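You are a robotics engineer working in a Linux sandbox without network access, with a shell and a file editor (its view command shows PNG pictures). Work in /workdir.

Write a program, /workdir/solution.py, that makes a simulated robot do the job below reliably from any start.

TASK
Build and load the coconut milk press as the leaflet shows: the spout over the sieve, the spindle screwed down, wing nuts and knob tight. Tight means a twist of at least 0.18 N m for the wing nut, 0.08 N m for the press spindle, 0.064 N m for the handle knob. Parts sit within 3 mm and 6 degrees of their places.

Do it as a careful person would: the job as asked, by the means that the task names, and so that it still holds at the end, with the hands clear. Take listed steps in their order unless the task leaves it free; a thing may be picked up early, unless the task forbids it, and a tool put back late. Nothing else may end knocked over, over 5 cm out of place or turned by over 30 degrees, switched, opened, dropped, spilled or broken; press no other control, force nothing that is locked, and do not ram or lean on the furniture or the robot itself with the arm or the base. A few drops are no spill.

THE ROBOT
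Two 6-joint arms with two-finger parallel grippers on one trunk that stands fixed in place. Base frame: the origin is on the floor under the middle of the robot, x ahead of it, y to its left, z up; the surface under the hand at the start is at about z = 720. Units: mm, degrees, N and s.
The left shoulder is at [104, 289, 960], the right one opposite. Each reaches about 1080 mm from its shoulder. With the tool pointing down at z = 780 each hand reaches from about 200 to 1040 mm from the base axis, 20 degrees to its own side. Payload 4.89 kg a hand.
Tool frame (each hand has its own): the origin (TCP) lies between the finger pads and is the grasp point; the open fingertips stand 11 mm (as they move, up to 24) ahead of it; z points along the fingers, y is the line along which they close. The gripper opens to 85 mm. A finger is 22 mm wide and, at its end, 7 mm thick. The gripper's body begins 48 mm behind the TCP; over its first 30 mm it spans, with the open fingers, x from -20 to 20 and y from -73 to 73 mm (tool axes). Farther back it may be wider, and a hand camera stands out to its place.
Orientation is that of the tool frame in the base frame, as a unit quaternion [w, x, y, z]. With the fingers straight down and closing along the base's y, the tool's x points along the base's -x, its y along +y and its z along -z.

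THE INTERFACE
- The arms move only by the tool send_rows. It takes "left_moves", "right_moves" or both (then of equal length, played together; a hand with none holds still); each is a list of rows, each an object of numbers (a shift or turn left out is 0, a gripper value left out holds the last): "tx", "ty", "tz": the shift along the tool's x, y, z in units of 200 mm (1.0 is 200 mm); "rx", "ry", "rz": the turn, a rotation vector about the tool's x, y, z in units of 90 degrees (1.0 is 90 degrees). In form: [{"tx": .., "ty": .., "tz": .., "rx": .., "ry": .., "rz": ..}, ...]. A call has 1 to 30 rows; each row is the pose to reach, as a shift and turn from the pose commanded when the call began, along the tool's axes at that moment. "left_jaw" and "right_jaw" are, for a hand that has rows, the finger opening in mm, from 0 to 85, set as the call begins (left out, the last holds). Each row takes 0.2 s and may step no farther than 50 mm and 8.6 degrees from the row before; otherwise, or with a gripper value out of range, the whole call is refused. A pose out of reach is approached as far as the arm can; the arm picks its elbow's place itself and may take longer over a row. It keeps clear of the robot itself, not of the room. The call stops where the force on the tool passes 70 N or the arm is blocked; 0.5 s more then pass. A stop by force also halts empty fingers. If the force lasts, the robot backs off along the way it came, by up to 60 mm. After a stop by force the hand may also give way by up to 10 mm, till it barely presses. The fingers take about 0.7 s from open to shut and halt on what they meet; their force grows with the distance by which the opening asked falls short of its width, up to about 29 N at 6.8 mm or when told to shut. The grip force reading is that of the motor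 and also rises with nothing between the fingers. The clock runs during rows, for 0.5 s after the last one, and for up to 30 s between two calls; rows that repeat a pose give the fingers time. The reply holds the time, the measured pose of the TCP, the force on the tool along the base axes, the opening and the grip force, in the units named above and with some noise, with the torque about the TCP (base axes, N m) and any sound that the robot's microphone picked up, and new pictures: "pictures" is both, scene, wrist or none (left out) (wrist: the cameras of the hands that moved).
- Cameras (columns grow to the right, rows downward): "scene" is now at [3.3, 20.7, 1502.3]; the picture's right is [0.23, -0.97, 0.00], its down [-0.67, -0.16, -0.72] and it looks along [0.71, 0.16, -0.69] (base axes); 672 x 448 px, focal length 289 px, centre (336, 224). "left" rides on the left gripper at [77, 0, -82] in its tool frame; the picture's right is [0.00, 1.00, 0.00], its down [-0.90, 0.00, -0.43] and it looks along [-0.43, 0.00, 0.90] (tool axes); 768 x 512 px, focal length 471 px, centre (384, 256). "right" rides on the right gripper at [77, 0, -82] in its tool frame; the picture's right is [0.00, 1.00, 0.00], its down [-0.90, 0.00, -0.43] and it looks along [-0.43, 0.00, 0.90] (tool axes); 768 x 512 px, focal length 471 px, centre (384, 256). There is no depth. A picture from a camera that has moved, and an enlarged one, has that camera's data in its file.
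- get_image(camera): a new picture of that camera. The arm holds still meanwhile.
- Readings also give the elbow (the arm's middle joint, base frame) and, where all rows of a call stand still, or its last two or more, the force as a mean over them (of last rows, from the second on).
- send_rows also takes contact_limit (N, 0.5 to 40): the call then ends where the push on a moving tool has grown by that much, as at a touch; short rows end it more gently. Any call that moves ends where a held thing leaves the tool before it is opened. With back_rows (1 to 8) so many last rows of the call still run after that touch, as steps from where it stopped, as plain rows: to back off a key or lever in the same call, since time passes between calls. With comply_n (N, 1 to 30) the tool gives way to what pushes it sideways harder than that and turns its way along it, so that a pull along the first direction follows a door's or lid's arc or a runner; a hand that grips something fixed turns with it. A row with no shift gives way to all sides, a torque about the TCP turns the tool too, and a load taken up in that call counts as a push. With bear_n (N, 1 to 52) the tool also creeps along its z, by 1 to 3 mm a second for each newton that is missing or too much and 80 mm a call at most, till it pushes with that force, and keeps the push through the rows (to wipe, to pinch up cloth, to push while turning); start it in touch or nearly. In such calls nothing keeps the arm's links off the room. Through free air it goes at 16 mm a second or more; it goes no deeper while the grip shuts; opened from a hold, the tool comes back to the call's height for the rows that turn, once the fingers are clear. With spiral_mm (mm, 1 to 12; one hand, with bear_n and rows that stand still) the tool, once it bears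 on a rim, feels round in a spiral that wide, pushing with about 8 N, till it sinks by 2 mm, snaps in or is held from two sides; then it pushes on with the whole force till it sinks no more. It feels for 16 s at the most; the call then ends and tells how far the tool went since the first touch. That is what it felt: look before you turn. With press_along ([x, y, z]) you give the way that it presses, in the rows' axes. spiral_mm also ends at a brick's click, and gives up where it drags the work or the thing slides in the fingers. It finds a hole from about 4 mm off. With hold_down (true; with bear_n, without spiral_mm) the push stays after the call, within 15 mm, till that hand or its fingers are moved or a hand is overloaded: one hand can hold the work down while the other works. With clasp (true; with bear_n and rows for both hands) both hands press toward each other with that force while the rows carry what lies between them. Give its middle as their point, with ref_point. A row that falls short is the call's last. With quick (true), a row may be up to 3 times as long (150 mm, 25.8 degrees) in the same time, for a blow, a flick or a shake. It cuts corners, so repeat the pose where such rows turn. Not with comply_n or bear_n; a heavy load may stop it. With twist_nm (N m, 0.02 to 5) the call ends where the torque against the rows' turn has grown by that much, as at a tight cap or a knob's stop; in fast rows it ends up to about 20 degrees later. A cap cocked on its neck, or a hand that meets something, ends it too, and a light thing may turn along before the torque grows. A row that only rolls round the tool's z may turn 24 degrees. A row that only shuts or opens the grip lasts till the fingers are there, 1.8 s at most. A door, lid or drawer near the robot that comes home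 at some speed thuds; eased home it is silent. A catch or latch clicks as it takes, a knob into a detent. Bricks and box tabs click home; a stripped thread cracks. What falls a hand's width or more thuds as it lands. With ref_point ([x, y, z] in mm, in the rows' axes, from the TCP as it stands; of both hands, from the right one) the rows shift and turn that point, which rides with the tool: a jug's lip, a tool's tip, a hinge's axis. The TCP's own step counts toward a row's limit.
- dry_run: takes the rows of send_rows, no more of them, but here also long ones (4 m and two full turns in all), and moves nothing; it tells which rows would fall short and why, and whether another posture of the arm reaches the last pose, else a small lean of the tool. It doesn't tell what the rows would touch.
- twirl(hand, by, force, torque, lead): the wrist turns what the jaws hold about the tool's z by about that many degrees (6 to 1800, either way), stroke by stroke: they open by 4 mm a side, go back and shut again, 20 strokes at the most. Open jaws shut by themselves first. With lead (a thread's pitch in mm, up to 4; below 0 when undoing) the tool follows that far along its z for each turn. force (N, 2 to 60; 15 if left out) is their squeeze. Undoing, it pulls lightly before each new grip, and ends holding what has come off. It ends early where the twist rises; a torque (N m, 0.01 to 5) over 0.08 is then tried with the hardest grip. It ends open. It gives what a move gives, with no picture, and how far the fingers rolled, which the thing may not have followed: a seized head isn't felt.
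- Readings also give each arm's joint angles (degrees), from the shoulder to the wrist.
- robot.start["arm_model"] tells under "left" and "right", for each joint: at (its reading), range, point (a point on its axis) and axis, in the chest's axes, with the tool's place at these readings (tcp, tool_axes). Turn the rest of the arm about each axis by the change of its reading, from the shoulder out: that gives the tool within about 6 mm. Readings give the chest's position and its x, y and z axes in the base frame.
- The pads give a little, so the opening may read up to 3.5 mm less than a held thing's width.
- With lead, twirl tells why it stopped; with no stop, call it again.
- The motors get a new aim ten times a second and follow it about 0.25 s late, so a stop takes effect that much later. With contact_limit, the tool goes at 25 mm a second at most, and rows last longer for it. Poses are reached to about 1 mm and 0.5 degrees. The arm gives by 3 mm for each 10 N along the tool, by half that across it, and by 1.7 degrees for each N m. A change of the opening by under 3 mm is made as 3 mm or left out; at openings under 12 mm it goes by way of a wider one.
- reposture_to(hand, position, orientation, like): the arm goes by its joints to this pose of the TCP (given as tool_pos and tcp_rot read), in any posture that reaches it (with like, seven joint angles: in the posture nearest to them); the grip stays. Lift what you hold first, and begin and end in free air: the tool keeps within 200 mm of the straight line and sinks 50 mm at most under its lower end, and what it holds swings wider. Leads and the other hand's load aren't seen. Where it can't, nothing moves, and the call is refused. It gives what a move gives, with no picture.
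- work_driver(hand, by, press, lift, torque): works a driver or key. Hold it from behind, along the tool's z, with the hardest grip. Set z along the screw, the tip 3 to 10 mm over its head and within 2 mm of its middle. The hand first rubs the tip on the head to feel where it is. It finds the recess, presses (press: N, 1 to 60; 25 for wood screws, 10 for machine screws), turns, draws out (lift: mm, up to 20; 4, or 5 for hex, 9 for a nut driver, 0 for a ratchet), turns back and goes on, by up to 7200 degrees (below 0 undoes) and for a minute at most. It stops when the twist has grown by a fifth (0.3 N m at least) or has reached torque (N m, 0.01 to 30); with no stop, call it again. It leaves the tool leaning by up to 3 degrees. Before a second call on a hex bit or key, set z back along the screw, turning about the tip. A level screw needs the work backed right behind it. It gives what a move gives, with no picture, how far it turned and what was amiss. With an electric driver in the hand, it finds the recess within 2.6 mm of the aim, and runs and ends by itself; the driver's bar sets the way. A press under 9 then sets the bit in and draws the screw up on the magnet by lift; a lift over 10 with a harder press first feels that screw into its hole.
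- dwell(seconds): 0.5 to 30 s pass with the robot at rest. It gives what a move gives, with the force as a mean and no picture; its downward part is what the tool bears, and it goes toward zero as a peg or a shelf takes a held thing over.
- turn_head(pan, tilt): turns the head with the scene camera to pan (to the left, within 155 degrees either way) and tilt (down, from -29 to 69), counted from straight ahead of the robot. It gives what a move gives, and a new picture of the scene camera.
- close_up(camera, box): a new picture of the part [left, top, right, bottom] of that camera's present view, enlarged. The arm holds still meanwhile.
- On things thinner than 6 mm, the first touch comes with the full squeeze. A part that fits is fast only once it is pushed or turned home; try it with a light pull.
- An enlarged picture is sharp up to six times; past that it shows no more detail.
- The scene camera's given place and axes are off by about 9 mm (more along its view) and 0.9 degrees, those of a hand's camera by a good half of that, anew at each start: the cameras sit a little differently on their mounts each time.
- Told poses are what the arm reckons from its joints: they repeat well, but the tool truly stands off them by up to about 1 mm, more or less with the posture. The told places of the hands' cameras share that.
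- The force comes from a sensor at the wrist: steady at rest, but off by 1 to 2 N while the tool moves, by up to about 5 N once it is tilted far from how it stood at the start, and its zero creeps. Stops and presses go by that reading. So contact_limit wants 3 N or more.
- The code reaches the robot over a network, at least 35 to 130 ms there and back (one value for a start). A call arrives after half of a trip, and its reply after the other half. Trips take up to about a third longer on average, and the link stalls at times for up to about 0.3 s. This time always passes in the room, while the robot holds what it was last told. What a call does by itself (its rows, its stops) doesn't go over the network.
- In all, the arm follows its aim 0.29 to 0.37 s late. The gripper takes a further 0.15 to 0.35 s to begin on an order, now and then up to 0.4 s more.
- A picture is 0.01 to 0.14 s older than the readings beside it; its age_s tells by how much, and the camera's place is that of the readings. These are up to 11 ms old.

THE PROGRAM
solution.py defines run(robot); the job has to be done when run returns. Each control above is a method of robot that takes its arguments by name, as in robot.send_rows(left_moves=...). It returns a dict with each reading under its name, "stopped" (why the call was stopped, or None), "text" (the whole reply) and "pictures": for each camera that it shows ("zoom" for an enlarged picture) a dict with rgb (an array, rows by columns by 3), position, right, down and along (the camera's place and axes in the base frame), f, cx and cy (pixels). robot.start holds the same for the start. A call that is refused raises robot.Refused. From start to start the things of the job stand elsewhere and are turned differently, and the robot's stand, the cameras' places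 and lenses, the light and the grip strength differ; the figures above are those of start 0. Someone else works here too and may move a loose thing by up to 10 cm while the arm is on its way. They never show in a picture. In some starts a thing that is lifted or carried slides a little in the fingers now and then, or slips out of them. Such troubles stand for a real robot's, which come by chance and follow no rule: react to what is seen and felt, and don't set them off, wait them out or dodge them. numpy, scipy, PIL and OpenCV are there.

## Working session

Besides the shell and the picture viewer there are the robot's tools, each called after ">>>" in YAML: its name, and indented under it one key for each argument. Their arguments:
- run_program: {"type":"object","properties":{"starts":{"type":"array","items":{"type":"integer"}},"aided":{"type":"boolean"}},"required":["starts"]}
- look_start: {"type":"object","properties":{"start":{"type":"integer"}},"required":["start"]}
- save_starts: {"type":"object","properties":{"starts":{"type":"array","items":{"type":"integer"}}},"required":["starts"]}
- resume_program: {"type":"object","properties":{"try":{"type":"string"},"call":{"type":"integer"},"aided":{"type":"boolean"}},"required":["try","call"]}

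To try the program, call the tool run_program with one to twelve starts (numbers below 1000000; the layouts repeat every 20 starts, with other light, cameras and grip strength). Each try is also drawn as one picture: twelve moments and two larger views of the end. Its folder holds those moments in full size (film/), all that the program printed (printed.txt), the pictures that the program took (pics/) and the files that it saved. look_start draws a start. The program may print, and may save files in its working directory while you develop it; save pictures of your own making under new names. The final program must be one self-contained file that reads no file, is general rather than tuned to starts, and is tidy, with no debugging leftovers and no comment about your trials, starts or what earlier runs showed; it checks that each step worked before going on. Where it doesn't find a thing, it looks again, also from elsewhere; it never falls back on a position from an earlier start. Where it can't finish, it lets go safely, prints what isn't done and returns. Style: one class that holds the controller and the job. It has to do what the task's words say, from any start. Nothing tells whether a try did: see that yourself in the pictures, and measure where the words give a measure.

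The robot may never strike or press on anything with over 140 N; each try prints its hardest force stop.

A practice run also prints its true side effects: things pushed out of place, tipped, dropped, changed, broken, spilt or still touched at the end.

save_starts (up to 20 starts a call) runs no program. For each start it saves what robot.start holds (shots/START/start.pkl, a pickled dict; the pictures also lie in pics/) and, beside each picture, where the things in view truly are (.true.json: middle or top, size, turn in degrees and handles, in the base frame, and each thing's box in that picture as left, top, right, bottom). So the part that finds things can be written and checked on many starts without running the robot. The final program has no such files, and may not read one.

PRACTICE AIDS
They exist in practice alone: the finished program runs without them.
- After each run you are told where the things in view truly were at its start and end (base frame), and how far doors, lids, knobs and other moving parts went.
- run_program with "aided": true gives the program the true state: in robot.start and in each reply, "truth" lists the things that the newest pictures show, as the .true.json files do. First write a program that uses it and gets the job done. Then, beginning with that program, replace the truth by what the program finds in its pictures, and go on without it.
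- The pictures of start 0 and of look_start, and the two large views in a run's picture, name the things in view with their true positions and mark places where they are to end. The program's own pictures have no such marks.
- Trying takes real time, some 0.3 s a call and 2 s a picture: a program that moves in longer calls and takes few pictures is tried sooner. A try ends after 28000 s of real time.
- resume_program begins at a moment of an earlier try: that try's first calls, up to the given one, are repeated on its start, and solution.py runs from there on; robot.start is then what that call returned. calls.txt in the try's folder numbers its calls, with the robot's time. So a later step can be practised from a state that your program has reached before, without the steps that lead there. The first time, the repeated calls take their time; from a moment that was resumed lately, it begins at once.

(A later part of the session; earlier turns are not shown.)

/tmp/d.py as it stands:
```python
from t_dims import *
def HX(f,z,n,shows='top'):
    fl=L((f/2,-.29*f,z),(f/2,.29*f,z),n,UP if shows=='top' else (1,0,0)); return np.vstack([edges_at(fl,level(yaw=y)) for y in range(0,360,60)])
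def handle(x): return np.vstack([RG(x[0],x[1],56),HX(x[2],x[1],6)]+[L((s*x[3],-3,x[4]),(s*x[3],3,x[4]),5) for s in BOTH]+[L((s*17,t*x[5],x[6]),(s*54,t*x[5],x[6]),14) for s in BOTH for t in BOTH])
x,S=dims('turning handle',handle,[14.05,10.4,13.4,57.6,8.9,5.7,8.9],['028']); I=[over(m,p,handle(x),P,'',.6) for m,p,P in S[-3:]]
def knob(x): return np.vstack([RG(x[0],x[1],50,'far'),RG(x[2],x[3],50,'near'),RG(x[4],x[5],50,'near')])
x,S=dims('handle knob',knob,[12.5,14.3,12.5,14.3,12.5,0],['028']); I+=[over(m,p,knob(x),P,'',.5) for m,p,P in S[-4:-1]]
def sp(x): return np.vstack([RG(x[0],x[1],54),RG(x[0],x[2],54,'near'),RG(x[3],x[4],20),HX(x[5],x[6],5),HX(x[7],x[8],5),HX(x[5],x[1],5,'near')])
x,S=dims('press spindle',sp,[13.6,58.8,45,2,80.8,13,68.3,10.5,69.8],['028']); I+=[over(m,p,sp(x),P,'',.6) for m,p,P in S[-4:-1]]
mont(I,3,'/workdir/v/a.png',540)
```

View /workdir/runs/042_start157/film.png

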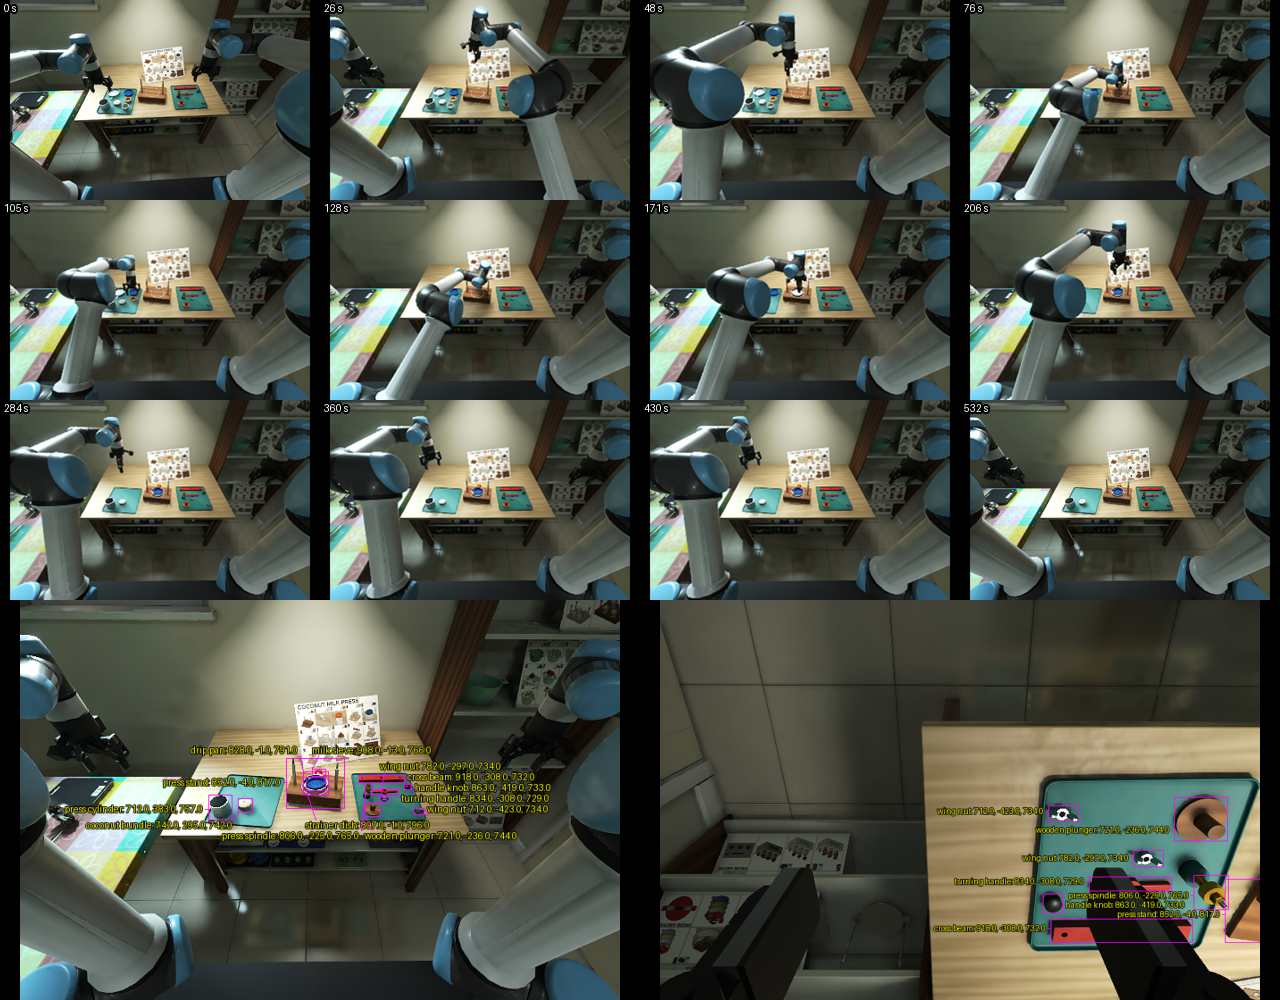

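```bash
cd /workdir; cat dev/src/a.py dev/src/b.py
```

```text
"""Builds and loads the coconut milk press.

Every part is found by fitting a model of its edges to pictures of the hand cameras, measured again in
the fingers, set down under a force limit and checked in a further picture. Threads are turned until
the wrist feels the twist asked for. Units: mm, degrees, N; poses are 4 x 4 matrices in the base frame,
and a point of a picture is the complex number column + row * 1j.
"""
import itertools
from types import SimpleNamespace as Record

import cv2
import numpy as np
from numpy.linalg import inv, norm
from scipy.optimize import least_squares
from scipy.spatial import cKDTree
from scipy.spatial.transform import Rotation

TABLE = 720.0
TRAY_FLOOR = 4.0
UP = np.array([0.0, 0.0, 1.0])
BOTH = (-1, 1)
SIDES = {'left': 1, 'right': -1}


# ---------------------------------------------------------------------------------------------- poses

def unit(vector):
    return vector / norm(vector)


def wrap(angle, period=360.0):
    return (angle + period / 2) % period - period / 2


def sine(angle):
    return np.sin(np.radians(angle))


def frame(position=(0, 0, 0), turn=(0, 0, 0)):
    """The pose with this position and rotation vector."""
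    pose = np.eye(4)
    pose[:3, :3] = Rotation.from_rotvec(turn, degrees=True).as_matrix()
    pose[:3, 3] = position
    return pose


def level(x=0.0, y=0.0, z=0.0, yaw=0.0):
    return frame((x, y, z), (0, 0, yaw))


def raised(pose, height):
    return level(z=height) @ pose


def turn_of(pose):
    return Rotation.from_matrix(pose[:3, :3]).as_rotvec(degrees=True)


def yaw_of(pose):
    return np.degrees(np.arctan2(-pose[0, 1], pose[1, 1]))


def tilt_of(pose):
    return np.degrees(np.arccos(np.clip(pose[2, 2], -1, 1)))


def on_table(pose):
    return level(*pose[:2, 3], TABLE, yaw_of(pose))


def apart(one, other):
    """The level distance between two poses."""
    return norm(one[:2, 3] - other[:2, 3])


def carry(pose, points):
    return points @ pose[:3, :3].T + pose[:3, 3]


def lattice(*axes):
    return np.array(np.meshgrid(*axes, indexing='ij'), float).reshape(len(axes), -1).T


def ticks(half_range, step):
    return np.arange(-(half_range // step), half_range // step + 1) * step


# --------------------------------------------------------------------------------------------- shapes
# Edges are rows of point, tangent, the side from which they show, and how far beside the point they
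# show on a round rod. Solids are upright prisms with a rounded rectangle as their outline: rows of x, y,
# yaw, two half lengths, radius, wall, bottom and top.

def ring(radius, z, x=0.0, y=0.0, shows='top'):
    """A level circle that shows from the top, or only on its near or far side."""
    count = int(np.clip(4 * radius, 20, 90))
    angles = (np.arange(count) + 0.5) * 2 * np.pi / count
    outward = np.c_[np.cos(angles), np.sin(angles), np.zeros(count)]
    facing = {'top': 0 * outward + UP, 'near': outward, 'far': -outward}[shows]
    return np.c_[outward * radius + (x, y, z), np.cross(UP, outward), facing, np.zeros(count)]


def line(start, end, facing=UP, beside=0.0, gap=1.3):
    start, end = np.array(start, float), np.array(end, float)
    count = int(np.clip(norm(end - start) / gap, 5, 35))
    shares = (np.arange(count)[:, None] + 0.5) / count
    return np.c_[start + shares * (end - start), np.tile(np.r_[unit(end - start), facing, beside], (count, 1))]


def rod(start, end, radius):
    return np.vstack([line(start, end, beside=side * radius) for side in BOTH])


def band(low, bottom, high, top):
    """A round body with the radius low at its bottom and high at its top, as it shows lying on its side."""
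    sides = np.vstack([line((0, 0, bottom), (0, 0, top), (-1, 0, 0), side, gap=0.7) for side in BOTH])
    sides[:, 9] *= np.interp(sides[:, 2], (bottom, top), (low, high))
    return np.vstack([sides, ring(low, bottom, shows='near'), ring(high, top, shows='near')])


def rectangle(a, b, z, corner=0.0):
    return np.vstack([line((corner - a, s * b, z), (a - corner, s * b, z)) for s in BOTH]
                     + [line((s * a, corner - b, z), (s * a, b - corner, z)) for s in BOTH])


def hexagon(across_flats, z, shows='top'):
    flat = line((across_flats / 2, -0.29 * across_flats, z), (across_flats / 2, 0.29 * across_flats, z),
                UP if shows == 'top' else (1, 0, 0))
    return np.vstack([edges_at(flat, level(yaw=yaw)) for yaw in range(0, 360, 60)])


def edges_at(edges, pose):
    turn = pose[:3, :3].T
    return np.c_[carry(pose, edges[:, :3]), edges[:, 3:6] @ turn, edges[:, 6:9] @ turn, edges[:, 9]]


def outline(edges, eye):
    """The edges with those of rods set where the eye sees them."""
    side, radius = np.cross(edges[:, 3:6], eye - edges[:, :3]), edges[:, 9:]
    points = edges[:, :3] + radius * side / np.sqrt(((side ** 2).sum(1, keepdims=True) - radius ** 2).clip(1))
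    return np.c_[points, edges[:, 3:9], 0 * radius]


def solid(radius, top, a=0.0, b=0.0, x=0.0, y=0.0, wall=1e4, bottom=0.0):
    return np.array([[x, y, 0.0, a, b, radius, wall, bottom, top]])


def solids_at(solids, pose):
    moved = solids.copy()
    moved[:, :2] = carry(pose, solids[:, :3] * (1, 1, 0))[:, :2]
    moved[:, 2] += yaw_of(pose)
    moved[:, 7:] += pose[2, 3]
    return moved


def outside(points, solids):
    """How far each point lies outside the outline of each solid, seen from above."""
    x, y, yaw, a, b, radius = solids.T[:6]
    local = (points[..., :1] - x + 1j * (points[..., 1:2] - y)) * np.exp(-1j * np.radians(yaw))
    dx, dy = abs(local.real) - a, abs(local.imag) - b
    return np.hypot(dx.clip(0), dy.clip(0)) + np.maximum(dx, dy).clip(None, 0) - radius


def needed_rise(points, solids, beside, above):
    """How far the points have to rise to pass beside or above all solids by these margins."""
    points = points[points[:, 2] < solids[:, 8].max() + above]
    distance = outside(points, solids)
    close = np.maximum(distance, -solids[:, 6] - distance) < beside
    return np.max(solids[:, 8] + above - points[:, 2:], where=close, initial=0.0)


def in_sight(edges, solids, eye):
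    """The edges that no solid hides from the eye."""
    shown = np.ones(len(edges), bool)
    points = edges[:, :3]
    for one in solids:
        wall, bottom, top = one[6:]
        heights = np.linspace(np.maximum(points[:, 2], bottom), top, 12)
        rays = points + (eye - points) * ((heights - points[:, 2]) / (eye[2] - points[:, 2]))[..., None]
        distance = outside(rays, one[None])[..., 0]
        shown &= (points[:, 2] > top - 3) | (distance.min(0) > -1) | (distance.max(0) < 1 - wall)
    return edges[shown]


def tip_reach(opening):
    """How far the fingertips stand ahead of the TCP."""
    return np.interp(opening, (0, 12, 25, 40, 56, 70, 85), (24.2, 24.5, 23.9, 22.7, 20.0, 16.6, 11.0))


def block(*bounds):
    return lattice(*(np.linspace(low, high, int((high - low) / 8) + 2) for low, high in bounds))


def finger_points(opening, side):
    tip, pad = tip_reach(opening), opening / 2
    return np.vstack([block((-11, 11), (pad, pad + 7), (tip - 9, tip)),
                      block((-11, 11), (pad, pad + 14), (tip - 39, tip - 9)),
                      block((-20, 20), (pad + 8, 63 + opening / 8.5), (-90, -15))]) * (1, side, 1)


def hand_points(opening):
    """Points all over the gripper and its camera, in the tool's frame."""
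    return np.vstack([finger_points(opening, side) for side in BOTH]
                     + [block((-20, 20), (-45, 45), (-56, -48)), block((-54, 98), (-16, 16), (-98, -83)),
                        block((-38, 38), (-38, 38), (-110, -102)), block((-38, 38), (-38, 38), (-165, -160)),
                        lattice(ticks(56, 14), ticks(56, 14), (-205, -245, -290))])


def grip(width, tips, squeeze=0.0, yaws=range(0, 360, 15), spots=((0, 0),)):
    """A way to hold a part: the height of the fingertips over its foot, the headings that the hand may
    have, and where it may stand, across and along its closing line, from the part's axis."""
    opening = min(width + 10, 85)
    return Record(width=width, tips=tips, squeeze=squeeze, open=opening, spots=spots,
                  stances=[level(yaw=yaw) @ level(*spot) for spot in spots for yaw in yaws],
                  points=np.vstack([hand_points(opening)] + [finger_points(width, side) for side in BOTH]))


def holding(way, lean):
    """The tool's pose over a stance of a grip, leaning about its closing line. Except on a wall, the pads
    bear near their lower corners, so that they keep a good length of the part."""
    corner = 0.0 if way.spots[0][1] else np.clip(lean / 4, -7, 7)
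    height = way.tips + (11 - abs(corner)) * abs(sine(lean)) + 4 * sine(90 - lean)
    return frame((0, 0, height), (0, 180 - lean, 0)) @ level(-corner, 0, 4 - tip_reach(way.width))


def shape(rings, solids, tint, probe, lines=(), period=0, **more):
    """A kind of thing. Its rings are round about its axis; its tint shows on the probe, a circle given as
    radius and height; it looks the same after a turn by period, which is 0 for a round thing."""
    edges, solids = np.vstack([*rings, *lines]), np.vstack(solids)
    hull = np.vstack([edges[:, :3], edges[:, :3] * (1, 1, 0)])
    return Record(**{**dict(rings=np.vstack(rings), edges=edges, solids=solids, hull=hull, tint=tint,
                            probe=ring(*probe)[:, :3], period=period, height=solids[:, 8].max(),
                            core=solids[0, 4] + solids[0, 5],
                            support=0.45, roughness=0.3, mark=None, count=1, entry=0.0, fall=0.0, play=0.0,
                            spare=[], push=None, thread=None, upright=None, rest=np.eye(4),
                            sway=(0, 0, min(period, 180) / 2)), **more})


def altered(part, **changes):
    return Record(**{**vars(part), **changes})


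def fallen(part, tilt, sides=(), way=None, spare=(), **more):
    """A part that leans, or lies and shows these sides, as a shape of its own. Its grip closes along the
    axis of the tilt, rest is the part's pose in its frame, and in_hand is the part as it shows in that grip."""
    way = way or part.grip
    edges = np.vstack([part.edges if part.period == 180 else part.rings, *sides])
    body = edges[:, :3] if sides else part.hull
    rest = frame(turn=(0, tilt, 0)) @ level(z=-way.tips - 6)
    waist = -carry(rest, body)[:, 2].min()
    rest = raised(rest, waist)
    way = grip(way.width, waist - 6, way.squeeze, (0, 180), way.spots[:1])
    return altered(
        part, rings=edges_at(edges, rest), edges=edges_at(edges, rest), hull=carry(rest, body),
        probe=carry(rest, sides[0][:, :3] * UP if sides else part.probe), height=carry(rest, body)[:, 2].max(),
        period=360, mark=None, fall=10, upright=part, rest=rest, sway=(0, 12, 10), grip=way, spare=[way, *spare],
        in_hand=altered(part, edges=np.vstack([part.edges, edges]), upright=part), **more)


def kind(things, part):
    return [thing for thing in things if thing.part is part]


def thread(pitch, twist, snug, opening):
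    """A thread of six turns. The running down ends at the twist snug, the tightening at twist (N m).
    With this opening the fingers swing back clear of the part."""
    return Record(pitch=pitch, turns=6, twist=twist, snug=snug, open=opening)


# Tints: bounds of log(red / green), log(blue / green) and brightness.
TEAL = ((-2.0, -0.13), (-0.22, 0.25), (20, 256))
WHITE = ((-0.25, 0.15), (-0.25, 0.2), (70, 256))
STEEL = ((-0.4, 0.15), (-0.25, 0.3), (35, 256))
ORANGE = ((0.1, 1.2), (-2.0, -0.08), (60, 256))
BLUE = ((-1.8, -0.1), (0.1, 1.2), (40, 256))
BROWN = ((0.03, 0.8), (-1.0, 0.08), (15, 256))
RED = ((0.12, 2.5), (-0.4, 0.3), (20, 256))
BRASS = ((-0.1, 0.7), (-2.5, 0.03), (25, 256))
BLACK = ((-0.35, 0.25), (-0.25, 0.35), (0, 80))

POSTS = (-88.0, 88.0)
STAND = shape(
    rings=[ring(58.2, 61.6), ring(54.7, 61.6)],
    lines=[ring(27.8, 16.8, y=-96), ring(24.2, 16.8, y=-96), rectangle(115, 60, 55.7)]
    + [line((-112, -139.3, 12.6), (112, -139.3, 12.6))] + [line((s * 115, -137, 12.6), (s * 115, -66, 12.6)) for s in BOTH]
    + [ring(radius, z, x=x) for x in POSTS for radius, z in ((7.1, 164.9), (3.0, 194.9))],
    solids=[solid(0, 58, 115, 60), solid(0, 14, 115, 40, y=-100), solid(58, 62, wall=3),
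            solid(27.5, 17, y=-96, wall=3)]
    + [solid(radius, top, x=x) for x in POSTS for radius, top in ((7, 165), (4, 195))],
    tint=BROWN, probe=(40, 58), period=360, support=0.5)
TRAY = Record(edges=rectangle(137.3, 149.8, 9.5, corner=25),
              solids=np.vstack([solid(12, TRAY_FLOOR - 1, 125.5, 138), solid(12, 12, 125.5, 138, wall=5)]))
HOLDER = solid(16, 22)

# entry: how far a part slides into its place; fall: how far over its place it may be let go, where the
# fingers can't follow it in; play: how far it may be set off the middle of what takes it; spare: grips
# to shift it with where the proper one is blocked; push: where shut fingers press to drag it.
BEAKER = shape(
    rings=[ring(27.6, 36), ring(24.15, 36), ring(22.2, 0, shows='near')], solids=[solid(27.6, 36, wall=3.4)],
    tint=WHITE, probe=(25.9, 36), hand='left', entry=3, play=1,
    grip=grip(54, 18, squeeze=49), spare=[grip(6, 22, spots=((0, 25.5),))])
SIEVE = shape(
    rings=[ring(29.1, 21), ring(19.35, 21), ring(29.1, 14.2, shows='near')], solids=[solid(29, 21, wall=9.7)],
    tint=ORANGE, probe=(24, 21), hand='left', entry=14, fall=4,
    grip=grip(57.6, 12.5, squeeze=52), spare=[grip(12.5, 14, spots=((0, 22.8),))])
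SPOUT = rod((0, -56, 12), (0, -85, 11.2), 5)
PAN = shape(
    rings=[ring(52.1, 26.1), ring(48.8, 26.1)], mark=SPOUT,
    lines=[SPOUT, SPOUT] + [edges_at(rectangle(3.7, 3, 14), level(yaw=yaw) @ level(45)) for yaw in range(45, 360, 90)],
    solids=[solid(52.1, 26, wall=3.3), solid(5, 17, b=15, y=-68, bottom=6)],
    tint=STEEL, probe=(50.5, 26), period=360, sway=(0, 0, 20), support=0.4, hand='left', entry=4, play=1,
    grip=grip(4, 9, yaws=[s * yaw for s in BOTH for yaw in (22, 68, 90, 112, 158)], spots=((0, 50.5), (0, -50.5))))
DISH = shape(
    rings=[ring(40.6, 18.8), ring(38.4, 18.8), ring(40.3, 0, shows='near')], solids=[solid(40.6, 19, wall=2.2)],
    tint=BLUE, probe=(39.5, 19), hand='left', entry=22, fall=18,
    grip=grip(80.8, 12.5, squeeze=74), spare=[grip(3.8, 9, spots=((0, 38.8),))], push=grip(0, 5))
CYLINDER = shape(
    rings=[ring(36.2, 66), ring(33, 66), ring(36.2, 0, shows='near')], solids=[solid(36.2, 66, wall=3.2)],
    tint=STEEL, probe=(34.6, 66), hand='left', entry=17, play=1,
    grip=grip(72, 44, squeeze=65), spare=[grip(5, 50, spots=((0, 33.7),))])
BUNDLE = shape(
    rings=[ring(27.65, 25.1, shows='far'), ring(27.8, 4.8, shows='near'), ring(6.3, 36.5)],
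    solids=[solid(28, 36)], tint=WHITE, probe=(14, 33), support=0.3, roughness=0.9,
    hand='left', entry=66, fall=62, play=2.5, grip=grip(55.6, 16, squeeze=52), push=grip(0, 36))
PLUNGER = shape(
    rings=[ring(32.2, 7.4), ring(10.7, 39.3), ring(31.8, 0, shows='near')], solids=[solid(32, 8), solid(11, 40)],
    tint=BROWN, probe=(24, 7.5), hand='right', entry=30, fall=10,
    grip=grip(22, 28, squeeze=15), push=grip(0, 40))
BEAM = shape(
    rings=[ring(6.55, 15.4)], lines=[rectangle(104.9, 14.9, 15.3)] + [ring(4.7, 15.3, x=x) for x in POSTS],
    solids=[solid(0, 16, 105, 15)], tint=RED, probe=(11, 16), period=180, hand='right', entry=30,
    grip=grip(30, 2.5, yaws=(0, 180), spots=((0, 0), (-50, 0), (50, 0))), spare=[grip(30, 10, yaws=(0, 180))])
NUT = shape(
    rings=[ring(8.55, 9.65), ring(4.3, 9.65)],
    lines=[line((s * x0, t * 1.9, z0), (s * x1, t * 1.9, z1)) for s in BOTH for t in BOTH
           for x0, z0, x1, z1 in ((6.5, 11, 10.5, 19), (11.5, 19.6, 17, 19.6))],
    solids=[solid(8.5, 10), solid(2, 21, a=17, bottom=4)], tint=STEEL, probe=(6.4, 10), period=180, count=2,
    hand='right', entry=6.5, thread=thread(1.25, twist=0.3, snug=0.1, opening=48),
    grip=grip(16.7, 2, yaws=(0, 180)),
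    spare=[grip(4, 11.5, yaws=(0, 180), spots=((-13, 0), (13, 0))), grip(37, 10, yaws=(90, 270))])
SPINDLE = shape(
    rings=[ring(13.6, 58.8), ring(13.6, 45, shows='near'), ring(2, 80.8)],
    lines=[hexagon(13, 68.2), hexagon(10.5, 69.8), hexagon(13, 58.8, shows='near')],
    solids=[solid(13.6, 59, bottom=45), solid(7.4, 70), solid(3, 81)], tint=BRASS, probe=(10.8, 59), period=60,
    hand='right', entry=27.5, thread=thread(1.75, twist=0.2, snug=0.08, opening=37), grip=grip(26.8, 46))
HANDLE = shape(
    rings=[ring(14, 10.8)],
    lines=[hexagon(13.6, 10.8)] + [line((s * 57.8, -3, 9), (s * 57.8, 3, 9)) for s in BOTH]
    + [line((s * 17, t * 5.9, 7.8), (s * 54, t * 5.9, 7.8), gap=2.6) for s in BOTH for t in BOTH],
    solids=[solid(14, 11), solid(6, 10, a=52)], tint=RED, probe=(11, 11), period=180, hand='right', entry=22,
    grip=grip(28.2, 2, yaws=(0, 180)),
    spare=[grip(11.4, 4.5, yaws=(0, 180), spots=((-30, 0), (30, 0), (-46, 0), (46, 0)))])
KNOB = shape(
    rings=[ring(12.6, 13.75), ring(12.9, 1.1, shows='near')], solids=[solid(13, 18)], tint=BLACK, probe=(9, 16),
    support=0.35, hand='right', entry=5, thread=thread(1.0, twist=0.16, snug=0.08, opening=36),
    grip=grip(25.4, 2), spare=[grip(25.4, 9)])

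FALLEN = [fallen(part, tilt) for part in (BEAKER, SIEVE, PAN, CYLINDER, BUNDLE, PLUNGER, BEAM, HANDLE)
          for tilt in (12, 26)]
FALLEN += [fallen(DISH, 15, way=DISH.spare[0]),
           fallen(BEAKER, 82, [band(22.2, 0, 27.6, 36)]),
           fallen(CYLINDER, 88, [band(36.2, 0, 36.2, 66)]),
           fallen(SPINDLE, 80, [band(5.8, 0, 5.8, 45), band(13.6, 45, 13.6, 58.8), band(7, 58.8, 7, 68),
                                band(2.8, 70, 2.8, 80)], support=0.35,
                  spare=[grip(26.8, 10, yaws=(0, 180)), grip(11.6, 4, yaws=(0, 180), spots=((-24, 0),))])]

# The leaflet's steps: the part, its place in the stand's frame, and the step that it is centred on.
STEPS = [Record(name=name, part=part, place=level(*place), base=base) for name, part, place, base in (
    ('catch beaker', BEAKER, (0, -96, 14), None),
    ('milk sieve', SIEVE, (0, -96, 36), 'catch beaker'),
    ('drip pan', PAN, (0, 0, 58), None),
    ('strainer dish', DISH, (0, 0, 62), 'drip pan'),
    ('press cylinder', CYLINDER, (0, 0, 67), 'strainer dish'),
    ('coconut bundle', BUNDLE, (0, 0, 67), 'press cylinder'),
    ('plunger', PLUNGER, (0, 0, 103), 'press cylinder'),
    ('cross beam', BEAM, (0, 0, 165), None),
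    ('first wing nut', NUT, (POSTS[0], 0, 181), None),
    ('second wing nut', NUT, (POSTS[1], 0, 181), None),
    ('press spindle', SPINDLE, (0, 0, 143.3), 'cross beam'),
    ('turning handle', HANDLE, (0, 0, 202.8), 'press spindle'),
    ('handle knob', KNOB, (0, 0, 214), 'press spindle'))]
```

```bash
cd /workdir; cat dev/src/c.py dev/src/d.py; sed -n 272,290p dev/src/e.py
```

```text
# --------------------------------------------------------------------------------------------- vision

def camera_of(shot, mount=np.eye(4)):
    """The camera of a picture; mount is the correction of its told pose."""
    told = np.eye(4)
    told[:3] = np.c_[shot['right'], shot['down'], shot['along'], shot['position']]
    told = frame(told[:3, 3], turn_of(told))
    return Record(told=told, pose=told @ mount, f=shot['f'], centre=shot['cx'] + 1j * shot['cy'],
                  free=np.ones(shot['rgb'].shape[:2], np.uint8))


def develop(shot, mount=np.eye(4)):
    """A picture with its camera and the places and directions of the edges in it."""
    picture = camera_of(shot, mount)
    picture.rgb = cv2.GaussianBlur(shot['rgb'].astype(np.float32), (0, 0), 1.0)
    tensor = ((cv2.Sobel(picture.rgb, -1, 1, 0) + 1j * cv2.Sobel(picture.rgb, -1, 0, 1)) ** 2).sum(2)
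    strength, normal = np.sqrt(abs(tensor)).astype(np.float32), np.exp(0.5j * np.angle(tensor))
    rows, columns = np.indices(strength.shape)
    pixel = columns + 1j * rows
    ahead, behind = (cv2.remap(strength, at.real.astype(np.float32), at.imag.astype(np.float32), cv2.INTER_LINEAR)
                     for at in (pixel + normal, pixel - normal))
    grain = max(np.median(strength), 1.0)
    crest = (strength > ahead) & (strength > behind) & (strength > 2.5 * grain)
    strength, ahead, behind, picture.normals = strength[crest], ahead[crest], behind[crest], normal[crest]
    summit = (ahead - behind) / (2 * (2 * strength - ahead - behind))
    picture.spots = pixel[crest] + (0.5 + 0.5j) + picture.normals * summit
    picture.weights = strength ** 2 / (strength ** 2 + (4 * grain) ** 2)
    picture.tree = cKDTree(np.c_[picture.spots.real, picture.spots.imag])
    picture.field = np.zeros((*crest.shape, 1), np.complex64)
    picture.field[crest, 0] = picture.weights * picture.normals ** 2
    return picture


def project(picture, points, pose=None):
    pose = picture.pose if pose is None else pose
    seen = (points - pose[:3, 3]) @ pose[:3, :3]
    return picture.centre + picture.f * (seen[..., 0] + 1j * seen[..., 1]) / np.maximum(seen[..., 2], 10.0)


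def pixels_per_mm(picture, point):
    return picture.f / max((point - picture.pose[:3, 3]) @ picture.pose[:3, 2], 50.0)


def sample(image, pixels):
    """The values of an image at these points, and whether each point lies within it."""
    rows, columns = image.shape[:2]
    inside = (abs(pixels.real - columns / 2) < columns / 2 - 3) & (abs(pixels.imag - rows / 2) < rows / 2 - 3)
    pixels = np.where(inside, pixels, 0)
    return image[pixels.imag.astype(int), pixels.real.astype(int)], inside


def blank_out(picture, points):
    """Marks the part of a picture that a body with these points covers."""
    pixels = project(picture, points)
    cv2.fillConvexPoly(picture.free, cv2.convexHull(np.c_[pixels.real, pixels.imag].astype(np.int32)), 0)


def has_tint(colours, tint):
    red, green, blue = np.moveaxis(np.log(colours + 5), -1, 0)
    values = red - green, blue - green, colours.max(-1)
    return np.all([(low < value) & (value < high) for value, (low, high) in zip(values, tint)], axis=0)


def trace(picture, edges, shifts=np.zeros(3)):
    """Where the edges lie in a picture, their normals there, which of them show, and which face the camera."""
    points = edges[:, :3] + shifts[..., None, :]
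    pixels = project(picture, points)
    normals = 1j * (project(picture, points + 0.1 * edges[:, 3:6]) - pixels)
    free, inside = sample(picture.free, pixels)
    facing = ((picture.pose[:3, 3] - points) * edges[:, 6:9]).sum(-1) > 0
    return pixels, normals / np.maximum(abs(normals), 1e-9), facing & inside & (free > 0), facing


def agreement(picture, edges, pose, turns, shifts, step):
    """How well the picture's edges agree with the model, to within step, for each turn and each shift."""
    blur = max(0.6 * step * pixels_per_mm(picture, pose[:3, 3]), 1.0)
    field = cv2.GaussianBlur(picture.field.view(np.float32), (0, 0), blur).view(np.complex64)[..., 0] * 2.5 * blur
    edges, scores = edges[::1 + len(edges) // 120], []
    for turn in turns:
        turned = outline(edges_at(edges, pose @ frame(turn=turn)), picture.pose[:3, 3])
        for some in np.array_split(shifts @ pose[:3, :3].T, 1 + len(shifts) // 4000):
            pixels, normals, shown, facing = trace(picture, turned, some)
            along = (sample(field, pixels)[0] * normals.conj() ** 2).real.clip(-0.3, 1)
            scores.append(np.where(shown, along, 0.2 * facing).sum(-1) / (facing.sum(-1) + 1))
    return np.concatenate(scores).reshape(len(turns), -1)


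def search(picture, edges, pose, shift, turn, step=None):
    """Yields likely poses within these shifts along, and turns about, the axes of the given one."""
    lever = np.radians(np.percentile(norm(edges[:, :2], axis=1), 90))
    ranges = np.r_[shift, np.multiply(turn, lever)]
    step = step or max(np.max(shift) / 8, 1.5)
    shifts, turns = (lattice(*(ticks(half, step) for half in three)) for three in (ranges[:3], ranges[3:]))
    scores = agreement(picture, edges, pose, turns / lever, shifts, step)
    while scores.max() > -1:
        best_turn, best_shift = np.unravel_index(scores.argmax(), scores.shape)
        found, finer = pose @ frame(shifts[best_shift], turns[best_turn] / lever), np.minimum(ranges, step)
        if step * pixels_per_mm(picture, found[:3, 3]) > 4:
            found = next(search(picture, edges, found, finer[:3], finer[3:] / lever, step / 2))
        yield found
        scores[np.ix_(norm(turns - turns[best_turn], axis=1) < 4.5 * step,
                      norm(shifts - shifts[best_shift], axis=1) < 2.5 * step)] = -1


def home_in(picture, edges, pose, shift, turn):
    return next(search(picture, edges, pose, shift, turn))


def match(picture, edges, pose, reach):
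    """Pairs each point of the model with a like edge of the picture within reach (in pixels)."""
    edges = outline(edges, (inv(pose) @ picture.pose)[:3, 3])
    pixels, normals, shown, facing = trace(picture, edges_at(edges, pose))
    distance, near = picture.tree.query(np.c_[pixels.real, pixels.imag], k=12)
    crosswise = normals.conj()[:, None]
    across = ((picture.spots[near] - pixels[:, None]) * crosswise).real
    alike = (abs((picture.normals[near] * crosswise).real) > 0.9) & (distance < reach + 1) & shown[:, None]
    merit = alike * picture.weights[near] * (1 - (across / reach) ** 2).clip(0)
    paired = merit.any(1)
    best = near[np.arange(len(near)), merit.argmax(1)][paired]
    return Record(picture=picture, points=edges[paired, :3], normals=normals[paired], spots=picture.spots[best],
                  weights=picture.weights[best], support=merit.max(1).sum() / max(shown.sum(), facing.sum() / 2 + 1))


def misfit(pairs, pose, camera=None):
    pixels = project(pairs.picture, carry(pose, pairs.points), camera)
    return pairs.weights * ((pixels - pairs.spots) * pairs.normals.conj()).real


def solve(residuals, values):
    return least_squares(residuals, values, loss='soft_l1', f_scale=0.4, max_nfev=15).x


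def fit(picture, edges, guess, spread, roughness=0.3):
    """The pose near the guess that fits best, and the share of the edges that the picture bears out.
    spread tells how far each of the three shifts and three turns may be off; 0 holds it."""
    spread, values = np.array(spread, float), np.zeros(6)
    fine = max(1.3, roughness * pixels_per_mm(picture, guess[:3, 3]))

    def moved(by):
        return guess @ frame(by[:3] * spread[:3], by[3:] * spread[3:])

    for reach in (fine + 3, fine + 1.5, fine + 0.5, fine):
        pairs = match(picture, edges, moved(values), reach)
        values = solve(lambda by: np.r_[misfit(pairs, moved(by)), by], values)
    return moved(values), match(picture, edges, moved(values), fine).support


def best_of(fits):
    return max(fits, key=lambda one: one[1])


def measure(picture, part, expected, shift, turn, axes=None):
    """The pose of a part and its support. One that has not fallen is taken to be at the expected height and
    tilt unless a pose within the ranges fits clearly better; these hold along the given axes, else its own."""
    axes = expected if axes is None else axes
    inner, twist = inv(axes) @ expected, 3 if part.period else 0

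    def fitted(guess, free):
        return fit(picture, part.edges, guess, (2, 2, 2 * free, free, free, twist), part.roughness)

    guesses = itertools.islice(search(picture, edges_at(part.edges, inner), axes, shift, turn), 4)
    pose, support = best_of(fitted(guess @ inner, 2.5 if part.upright else 1) for guess in guesses)
    if part.upright:
        return pose, support
    off = inv(expected) @ pose
    flat = expected @ level(off[0, 3], off[1, 3], 0, yaw_of(off))
    sight = inv(flat) @ picture.pose[:, 3]
    flat = flat @ level(*(-off[2, 3] * sight[:2] / (sight[2] - part.height)))
    nearby = home_in(picture, part.edges, expected, (3, 3, 0), (0, 0, 2 * twist))
    plain, bonus = [fitted(guess, 0) for guess in (expected, nearby, flat)], (0.14, 0.12, 0.08)
    return max(zip(plain + [(pose, support)], bonus + (0,)), key=lambda one: one[0][1] + one[1])[0]


def detect(picture, part, middle, radius, floor_at, doubt=0.0):
    """The things of a kind that stand within radius of middle, the surest first. doubt tells how far the
    camera's place may be off."""
    step = max(part.core / (7 if part.upright else 10), 2.5)
    turns = lattice([0], [0], range(0, 360, 10) if part.upright else [0])
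    shifts = lattice(ticks(radius, step), ticks(radius, step), [0])
    shifts = shifts[sample(picture.free, project(picture, carry(middle, shifts) + part.probe[0, 2] * UP))[1]]
    scores = agreement(picture, part.rings[::1 + len(part.rings) // 45], middle, turns, shifts, step)
    turns, scores, found = turns[scores.argmax(0)], scores.max(0), []
    least, most = (0.2, 20) if part.upright else (0.25, part.count + 3)
    for _ in range(26 + most):
        best = scores.argmax()
        if scores[best] < least or len(found) >= most:
            break
        scores[norm(shifts - shifts[best], axis=1) < 12] = 0
        pose = home_in(picture, part.rings, middle @ frame(shifts[best], turns[best]), (step, step, 0), (0, 0, 0))
        colours, inside = sample(picture.rgb, project(picture, carry(pose, part.probe)))
        if inside.any() and has_tint(np.median(colours[inside], axis=0), part.tint):
            pose[2, 3] = floor_at(pose)
            if doubt:
                pose = home_in(picture, part.rings, pose, (doubt / 2, doubt / 2, doubt), (0, 0, 0))
            turn = part.sway if part.upright else (0, 0, part.period / 2)
            guesses = itertools.islice(search(picture, part.edges, pose, (3, 3, 0), turn), 5)
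            spread = (2, 2, 1, 1, 2, 3) if part.upright else (2, 2, doubt / 4, doubt / 40, doubt / 40, 3 if part.period else 0)
            fits = (fit(picture, part.edges, guess, spread) for guess in guesses)
            marked = (one for one in fits if part.mark is None or match(picture, part.mark, one[0], 1.5).support > 0.3)
            found += itertools.islice(marked, 1)
    return [Record(part=part, pose=pose, margin=support - part.support)
            for pose, support in sorted(found, key=lambda one: -one[1]) if support >= part.support]


def calibrate(pictures, edges, poses):
    """From pictures of one thing and its pose in each: its true pose and the camera's mount."""
    first, values = on_table(poses[0]), np.zeros(9)
    leeway = np.array([10, 10, 10, 1.2, 1.2, 1.2])

    def unpack(by):
        return first @ level(by[0], by[1], 0, by[2]), frame(by[3:6], by[6:])

    def residuals(by):
        thing, mount = unpack(by)
        return np.concatenate([misfit(one, thing, one.picture.told @ mount) for one in pairs] + [by[3:] / leeway])

    for reach in (2, 2, 3, 2, 1.5, 1.3):
        pairs = [match(picture, edges, pose, reach) for picture, pose in zip(pictures, poses)]
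        values = solve(residuals, solve(residuals, values))
        pose, mount = unpack(values)
        poses = [pose] * len(pictures)
        for picture in pictures:
            picture.pose = picture.told @ mount
    return pose, mount, min(one.support for one in pairs)


# ------------------------------------------------------------------------------------------ kinematics

ROLL_LIMIT = 166.0
GIVE = 0.3    # mm that the hand and its fingers give sideways for each newton
LEANS = (0, -6, 6, -12, 12, -18, 18, -24, 24, -30, 30, -36, 36, -42)


def describe_arm(name, start):
    """The measures of an arm and the state that is kept for it."""
    model = start['arm_model'][name]
    points, axes = np.array(model['point']), np.array(model['axis'])
    span = sum(norm(np.cross(points[b] - points[a], axes[1])) for a, b in ((1, 3), (3, 4)))
    return Record(name=name, base=points[0] + start['chest position'], span=span,
                  side=(points[5] - points[0]) @ axes[1], link=abs((points[6] - points[5]) @ axes[5]),
                  hand=abs((model['tcp'] - points[5]) @ axes[6]), camera=camera_of(start['pictures'][name]),
                  home=frame((560, 560 * SIDES[name], 1080), (0, 180, 0)), mount=np.eye(4), doubt=20.0,
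                  held=None, parked=False)


def wrist(arm, position, axis):
    """For a tool at this position and along this axis: the direction of the last link, and by how much
    the arm could still stretch."""
    centre = position - arm.hand * axis - arm.base
    bearing = np.arctan2(centre[1], centre[0]) - np.arcsin(arm.side / np.hypot(*centre[:2]))
    hinge = np.array([-np.sin(bearing), np.cos(bearing), 0])
    link = unit(np.cross(axis, hinge))
    return link, arm.span - norm(np.cross(centre - arm.link * link, hinge))


def posture(arm, pose):
    """The angle of the last joint at a tool pose, and by how much the arm could still stretch."""
    link, slack = wrist(arm, pose[:3, 3], pose[:3, 2])
    return np.degrees(np.arctan2(link @ pose[:3, 1], -link @ pose[:3, 0])), slack


def tool_pose(arm, position, axis, roll):
    link, _ = wrist(arm, position, axis)
    pose = frame(position)
    pose[:3, :3] = np.c_[-link, np.cross(link, axis), axis]
    return pose @ level(yaw=roll)


def path(arm, start, goal, step):
    """Poses along the straight line to the goal, near enough for rows, with the last joint in its range."""
    rolls = posture(arm, start)[0], posture(arm, goal)[0]
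    count = int(norm(goal[:3, 3] - start[:3, 3]) / step) + 1
    while True:
        shares = np.linspace(0, 1, count + 1)
        mixed = start + shares[:, None, None] * (goal - start)
        poses = [tool_pose(arm, pose[:3, 3], unit(pose[:3, 2]), roll)
                 for pose, roll in zip(mixed, np.interp(shares, (0, 1), rolls))]
        turn = max(norm(turn_of(inv(one) @ other)) for one, other in zip(poses, poses[1:]))
        if turn < 8.3:
            return poses[1:]
        count = max(count + 1, int(count * turn / 8.3))


def outward_of(arm, pose):
    return unit((pose[:3, 3] - arm.base) * (1, 1, 0))


def viewpoint(arm, target, distance, roll, aside=0.0):
    """The least leaning tool pose from which the target shows above the fingers in the camera's picture."""
    seen_at = arm.eye[:3, 3] + distance * unit(arm.eye[:3, :3] @ (aside, -0.15, 1))
    for lean in range(0, 45, 3):
        axis = outward_of(arm, target) * sine(lean) - UP * sine(90 - lean)
        pose = tool_pose(arm, target[:3, 3] - distance * axis, axis, roll)
        pose[:3, 3] = target[:3, 3] - pose[:3, :3] @ seen_at
        if posture(arm, pose)[1] > 25:
            break
    return pose


def strain(arm, pose, way, solids, fall=0.0):
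    """How awkward a tool pose is for a grip; endless where it is blocked or can't be reached from above."""
    roll, slack = posture(arm, pose)
    slack, lean = min(slack, posture(arm, raised(pose, max(975 - pose[2, 3], 45)))[1]), 180 - tilt_of(pose)
    if abs(roll) > ROLL_LIMIT or slack < 4 or lean > 58:
        return np.inf
    points = carry(pose, way.points)
    rise = needed_rise(points, solids, 2.5, 1.5)
    if rise > fall:
        return np.inf
    tight = sum(needed_rise(points, solids, margin, 1.5) > rise + 2 for margin in (6, 12))
    return abs(roll) / 20 + 4 * max(lean - 43, 0) + 6 * tight


def plan_carry(arm, part, way, pose, places, solids):
    """The easiest way to take a part from its pose to one of the places: the tool's pose in the part's
    frame and the index of the place. None if there is no way."""
    known = {}

    def strain_at(tool, fall):
        key = (tool.round(2) + 0.0).tobytes()
        if key not in known:
            known[key] = strain(arm, tool, way, solids, fall)
        return known[key]

    least, best = np.inf, None
    for lean, stance in itertools.product(LEANS, way.stances):
        hold = stance @ holding(way, lean)
        cost = max(-lean, 1.7 * lean) + norm(stance[:2, 3]) / 5
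        cost += strain_at(pose @ hold, 0.0) if cost < least else 0
        for index, place in enumerate(places):
            if cost >= least:
                break
            total = cost + strain_at(place @ hold, part.fall)
            if total < least:
                least, best = total, (hold, index)
    return best


def stance(plan, heading, height):
    """The tool's pose in a plan for turning."""
    return plan.axis @ level(z=height + 0.3, yaw=heading) @ plan.hold


def plan_turning(arms, part, place, solids):
    """The arm that turns a threaded part best, the frame whose z it turns about, the tool's pose in that
    frame, and the first and last heading of a stroke. An arm that is short of reach slants that axis a
    little, or leans the tool and makes shorter strokes. None if there is no way."""
    way = part.grip
    for (slant, lean), arm in itertools.product(((0, 0), (3, 0), (0, 18), (6, 0), (0, 26), (9, 0), (0, 34)), arms):
        pivot = level(z=way.tips + 4)
        axis = (level(*place[:3, 3]) @ raised(pivot, 19 * sine(slant))
                @ frame(turn=slant * np.cross(outward_of(arm, place), UP)) @ inv(pivot))
        hold = holding(way, lean)
        yaws = posture(arm, axis @ holding(way, 0))[0] + np.arange(160, -161, -5)
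        free = [strain(arm, axis @ level(yaw=yaw) @ hold, way, solids) < np.inf for yaw in yaws]
        runs = [[yaw for yaw, _ in run] for good, run in itertools.groupby(zip(yaws, free), lambda one: one[1]) if good]
        run = max(runs, key=len, default=[0])
        if run[0] - run[-1] >= (185 if part is NUT else 100):
            return Record(arm=arm, axis=axis, hold=hold, first=run[0], last=run[-1], upright=lean == 0)
    return None


            self.find_stand(arm)
        raise RuntimeError(f'the {arm.name} camera does not agree with the arm')

    def survey(self, arm, middle, roll=0):
        """Looks at the table round a spot and renews the places of the tray and of this hand's parts. Of two
        things that seem to be in one place, the surer one counts. Gives the picture and the parts that show."""
        self.view(arm, middle, 410, roll, jaw=85)
        picture, tray = self.look(arm), self.trays[arm.name]
        if apart(middle, tray) < 50:
            self.trays[arm.name] = self.measure_tray(picture, tray)
        wanted = [step.part for step in STEPS if step.part.hand == arm.name and step.name not in self.built]
        found = []
        for thing in self.candidates({id(part): part for part in wanted}.values(), [(picture, middle)]):
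            missing = len(kind(found, thing.part)) < sum(part is thing.part for part in wanted)
            taken = any(apart(thing.pose, other.pose) < thing.part.core + other.part.core - 4 for other in found)
            if missing and not taken:
                found.append(thing)
        self.loose = found + [thing for thing in self.loose if not kind(found, thing.part)]
        if self.holder is None and kind(found, SPINDLE):
```

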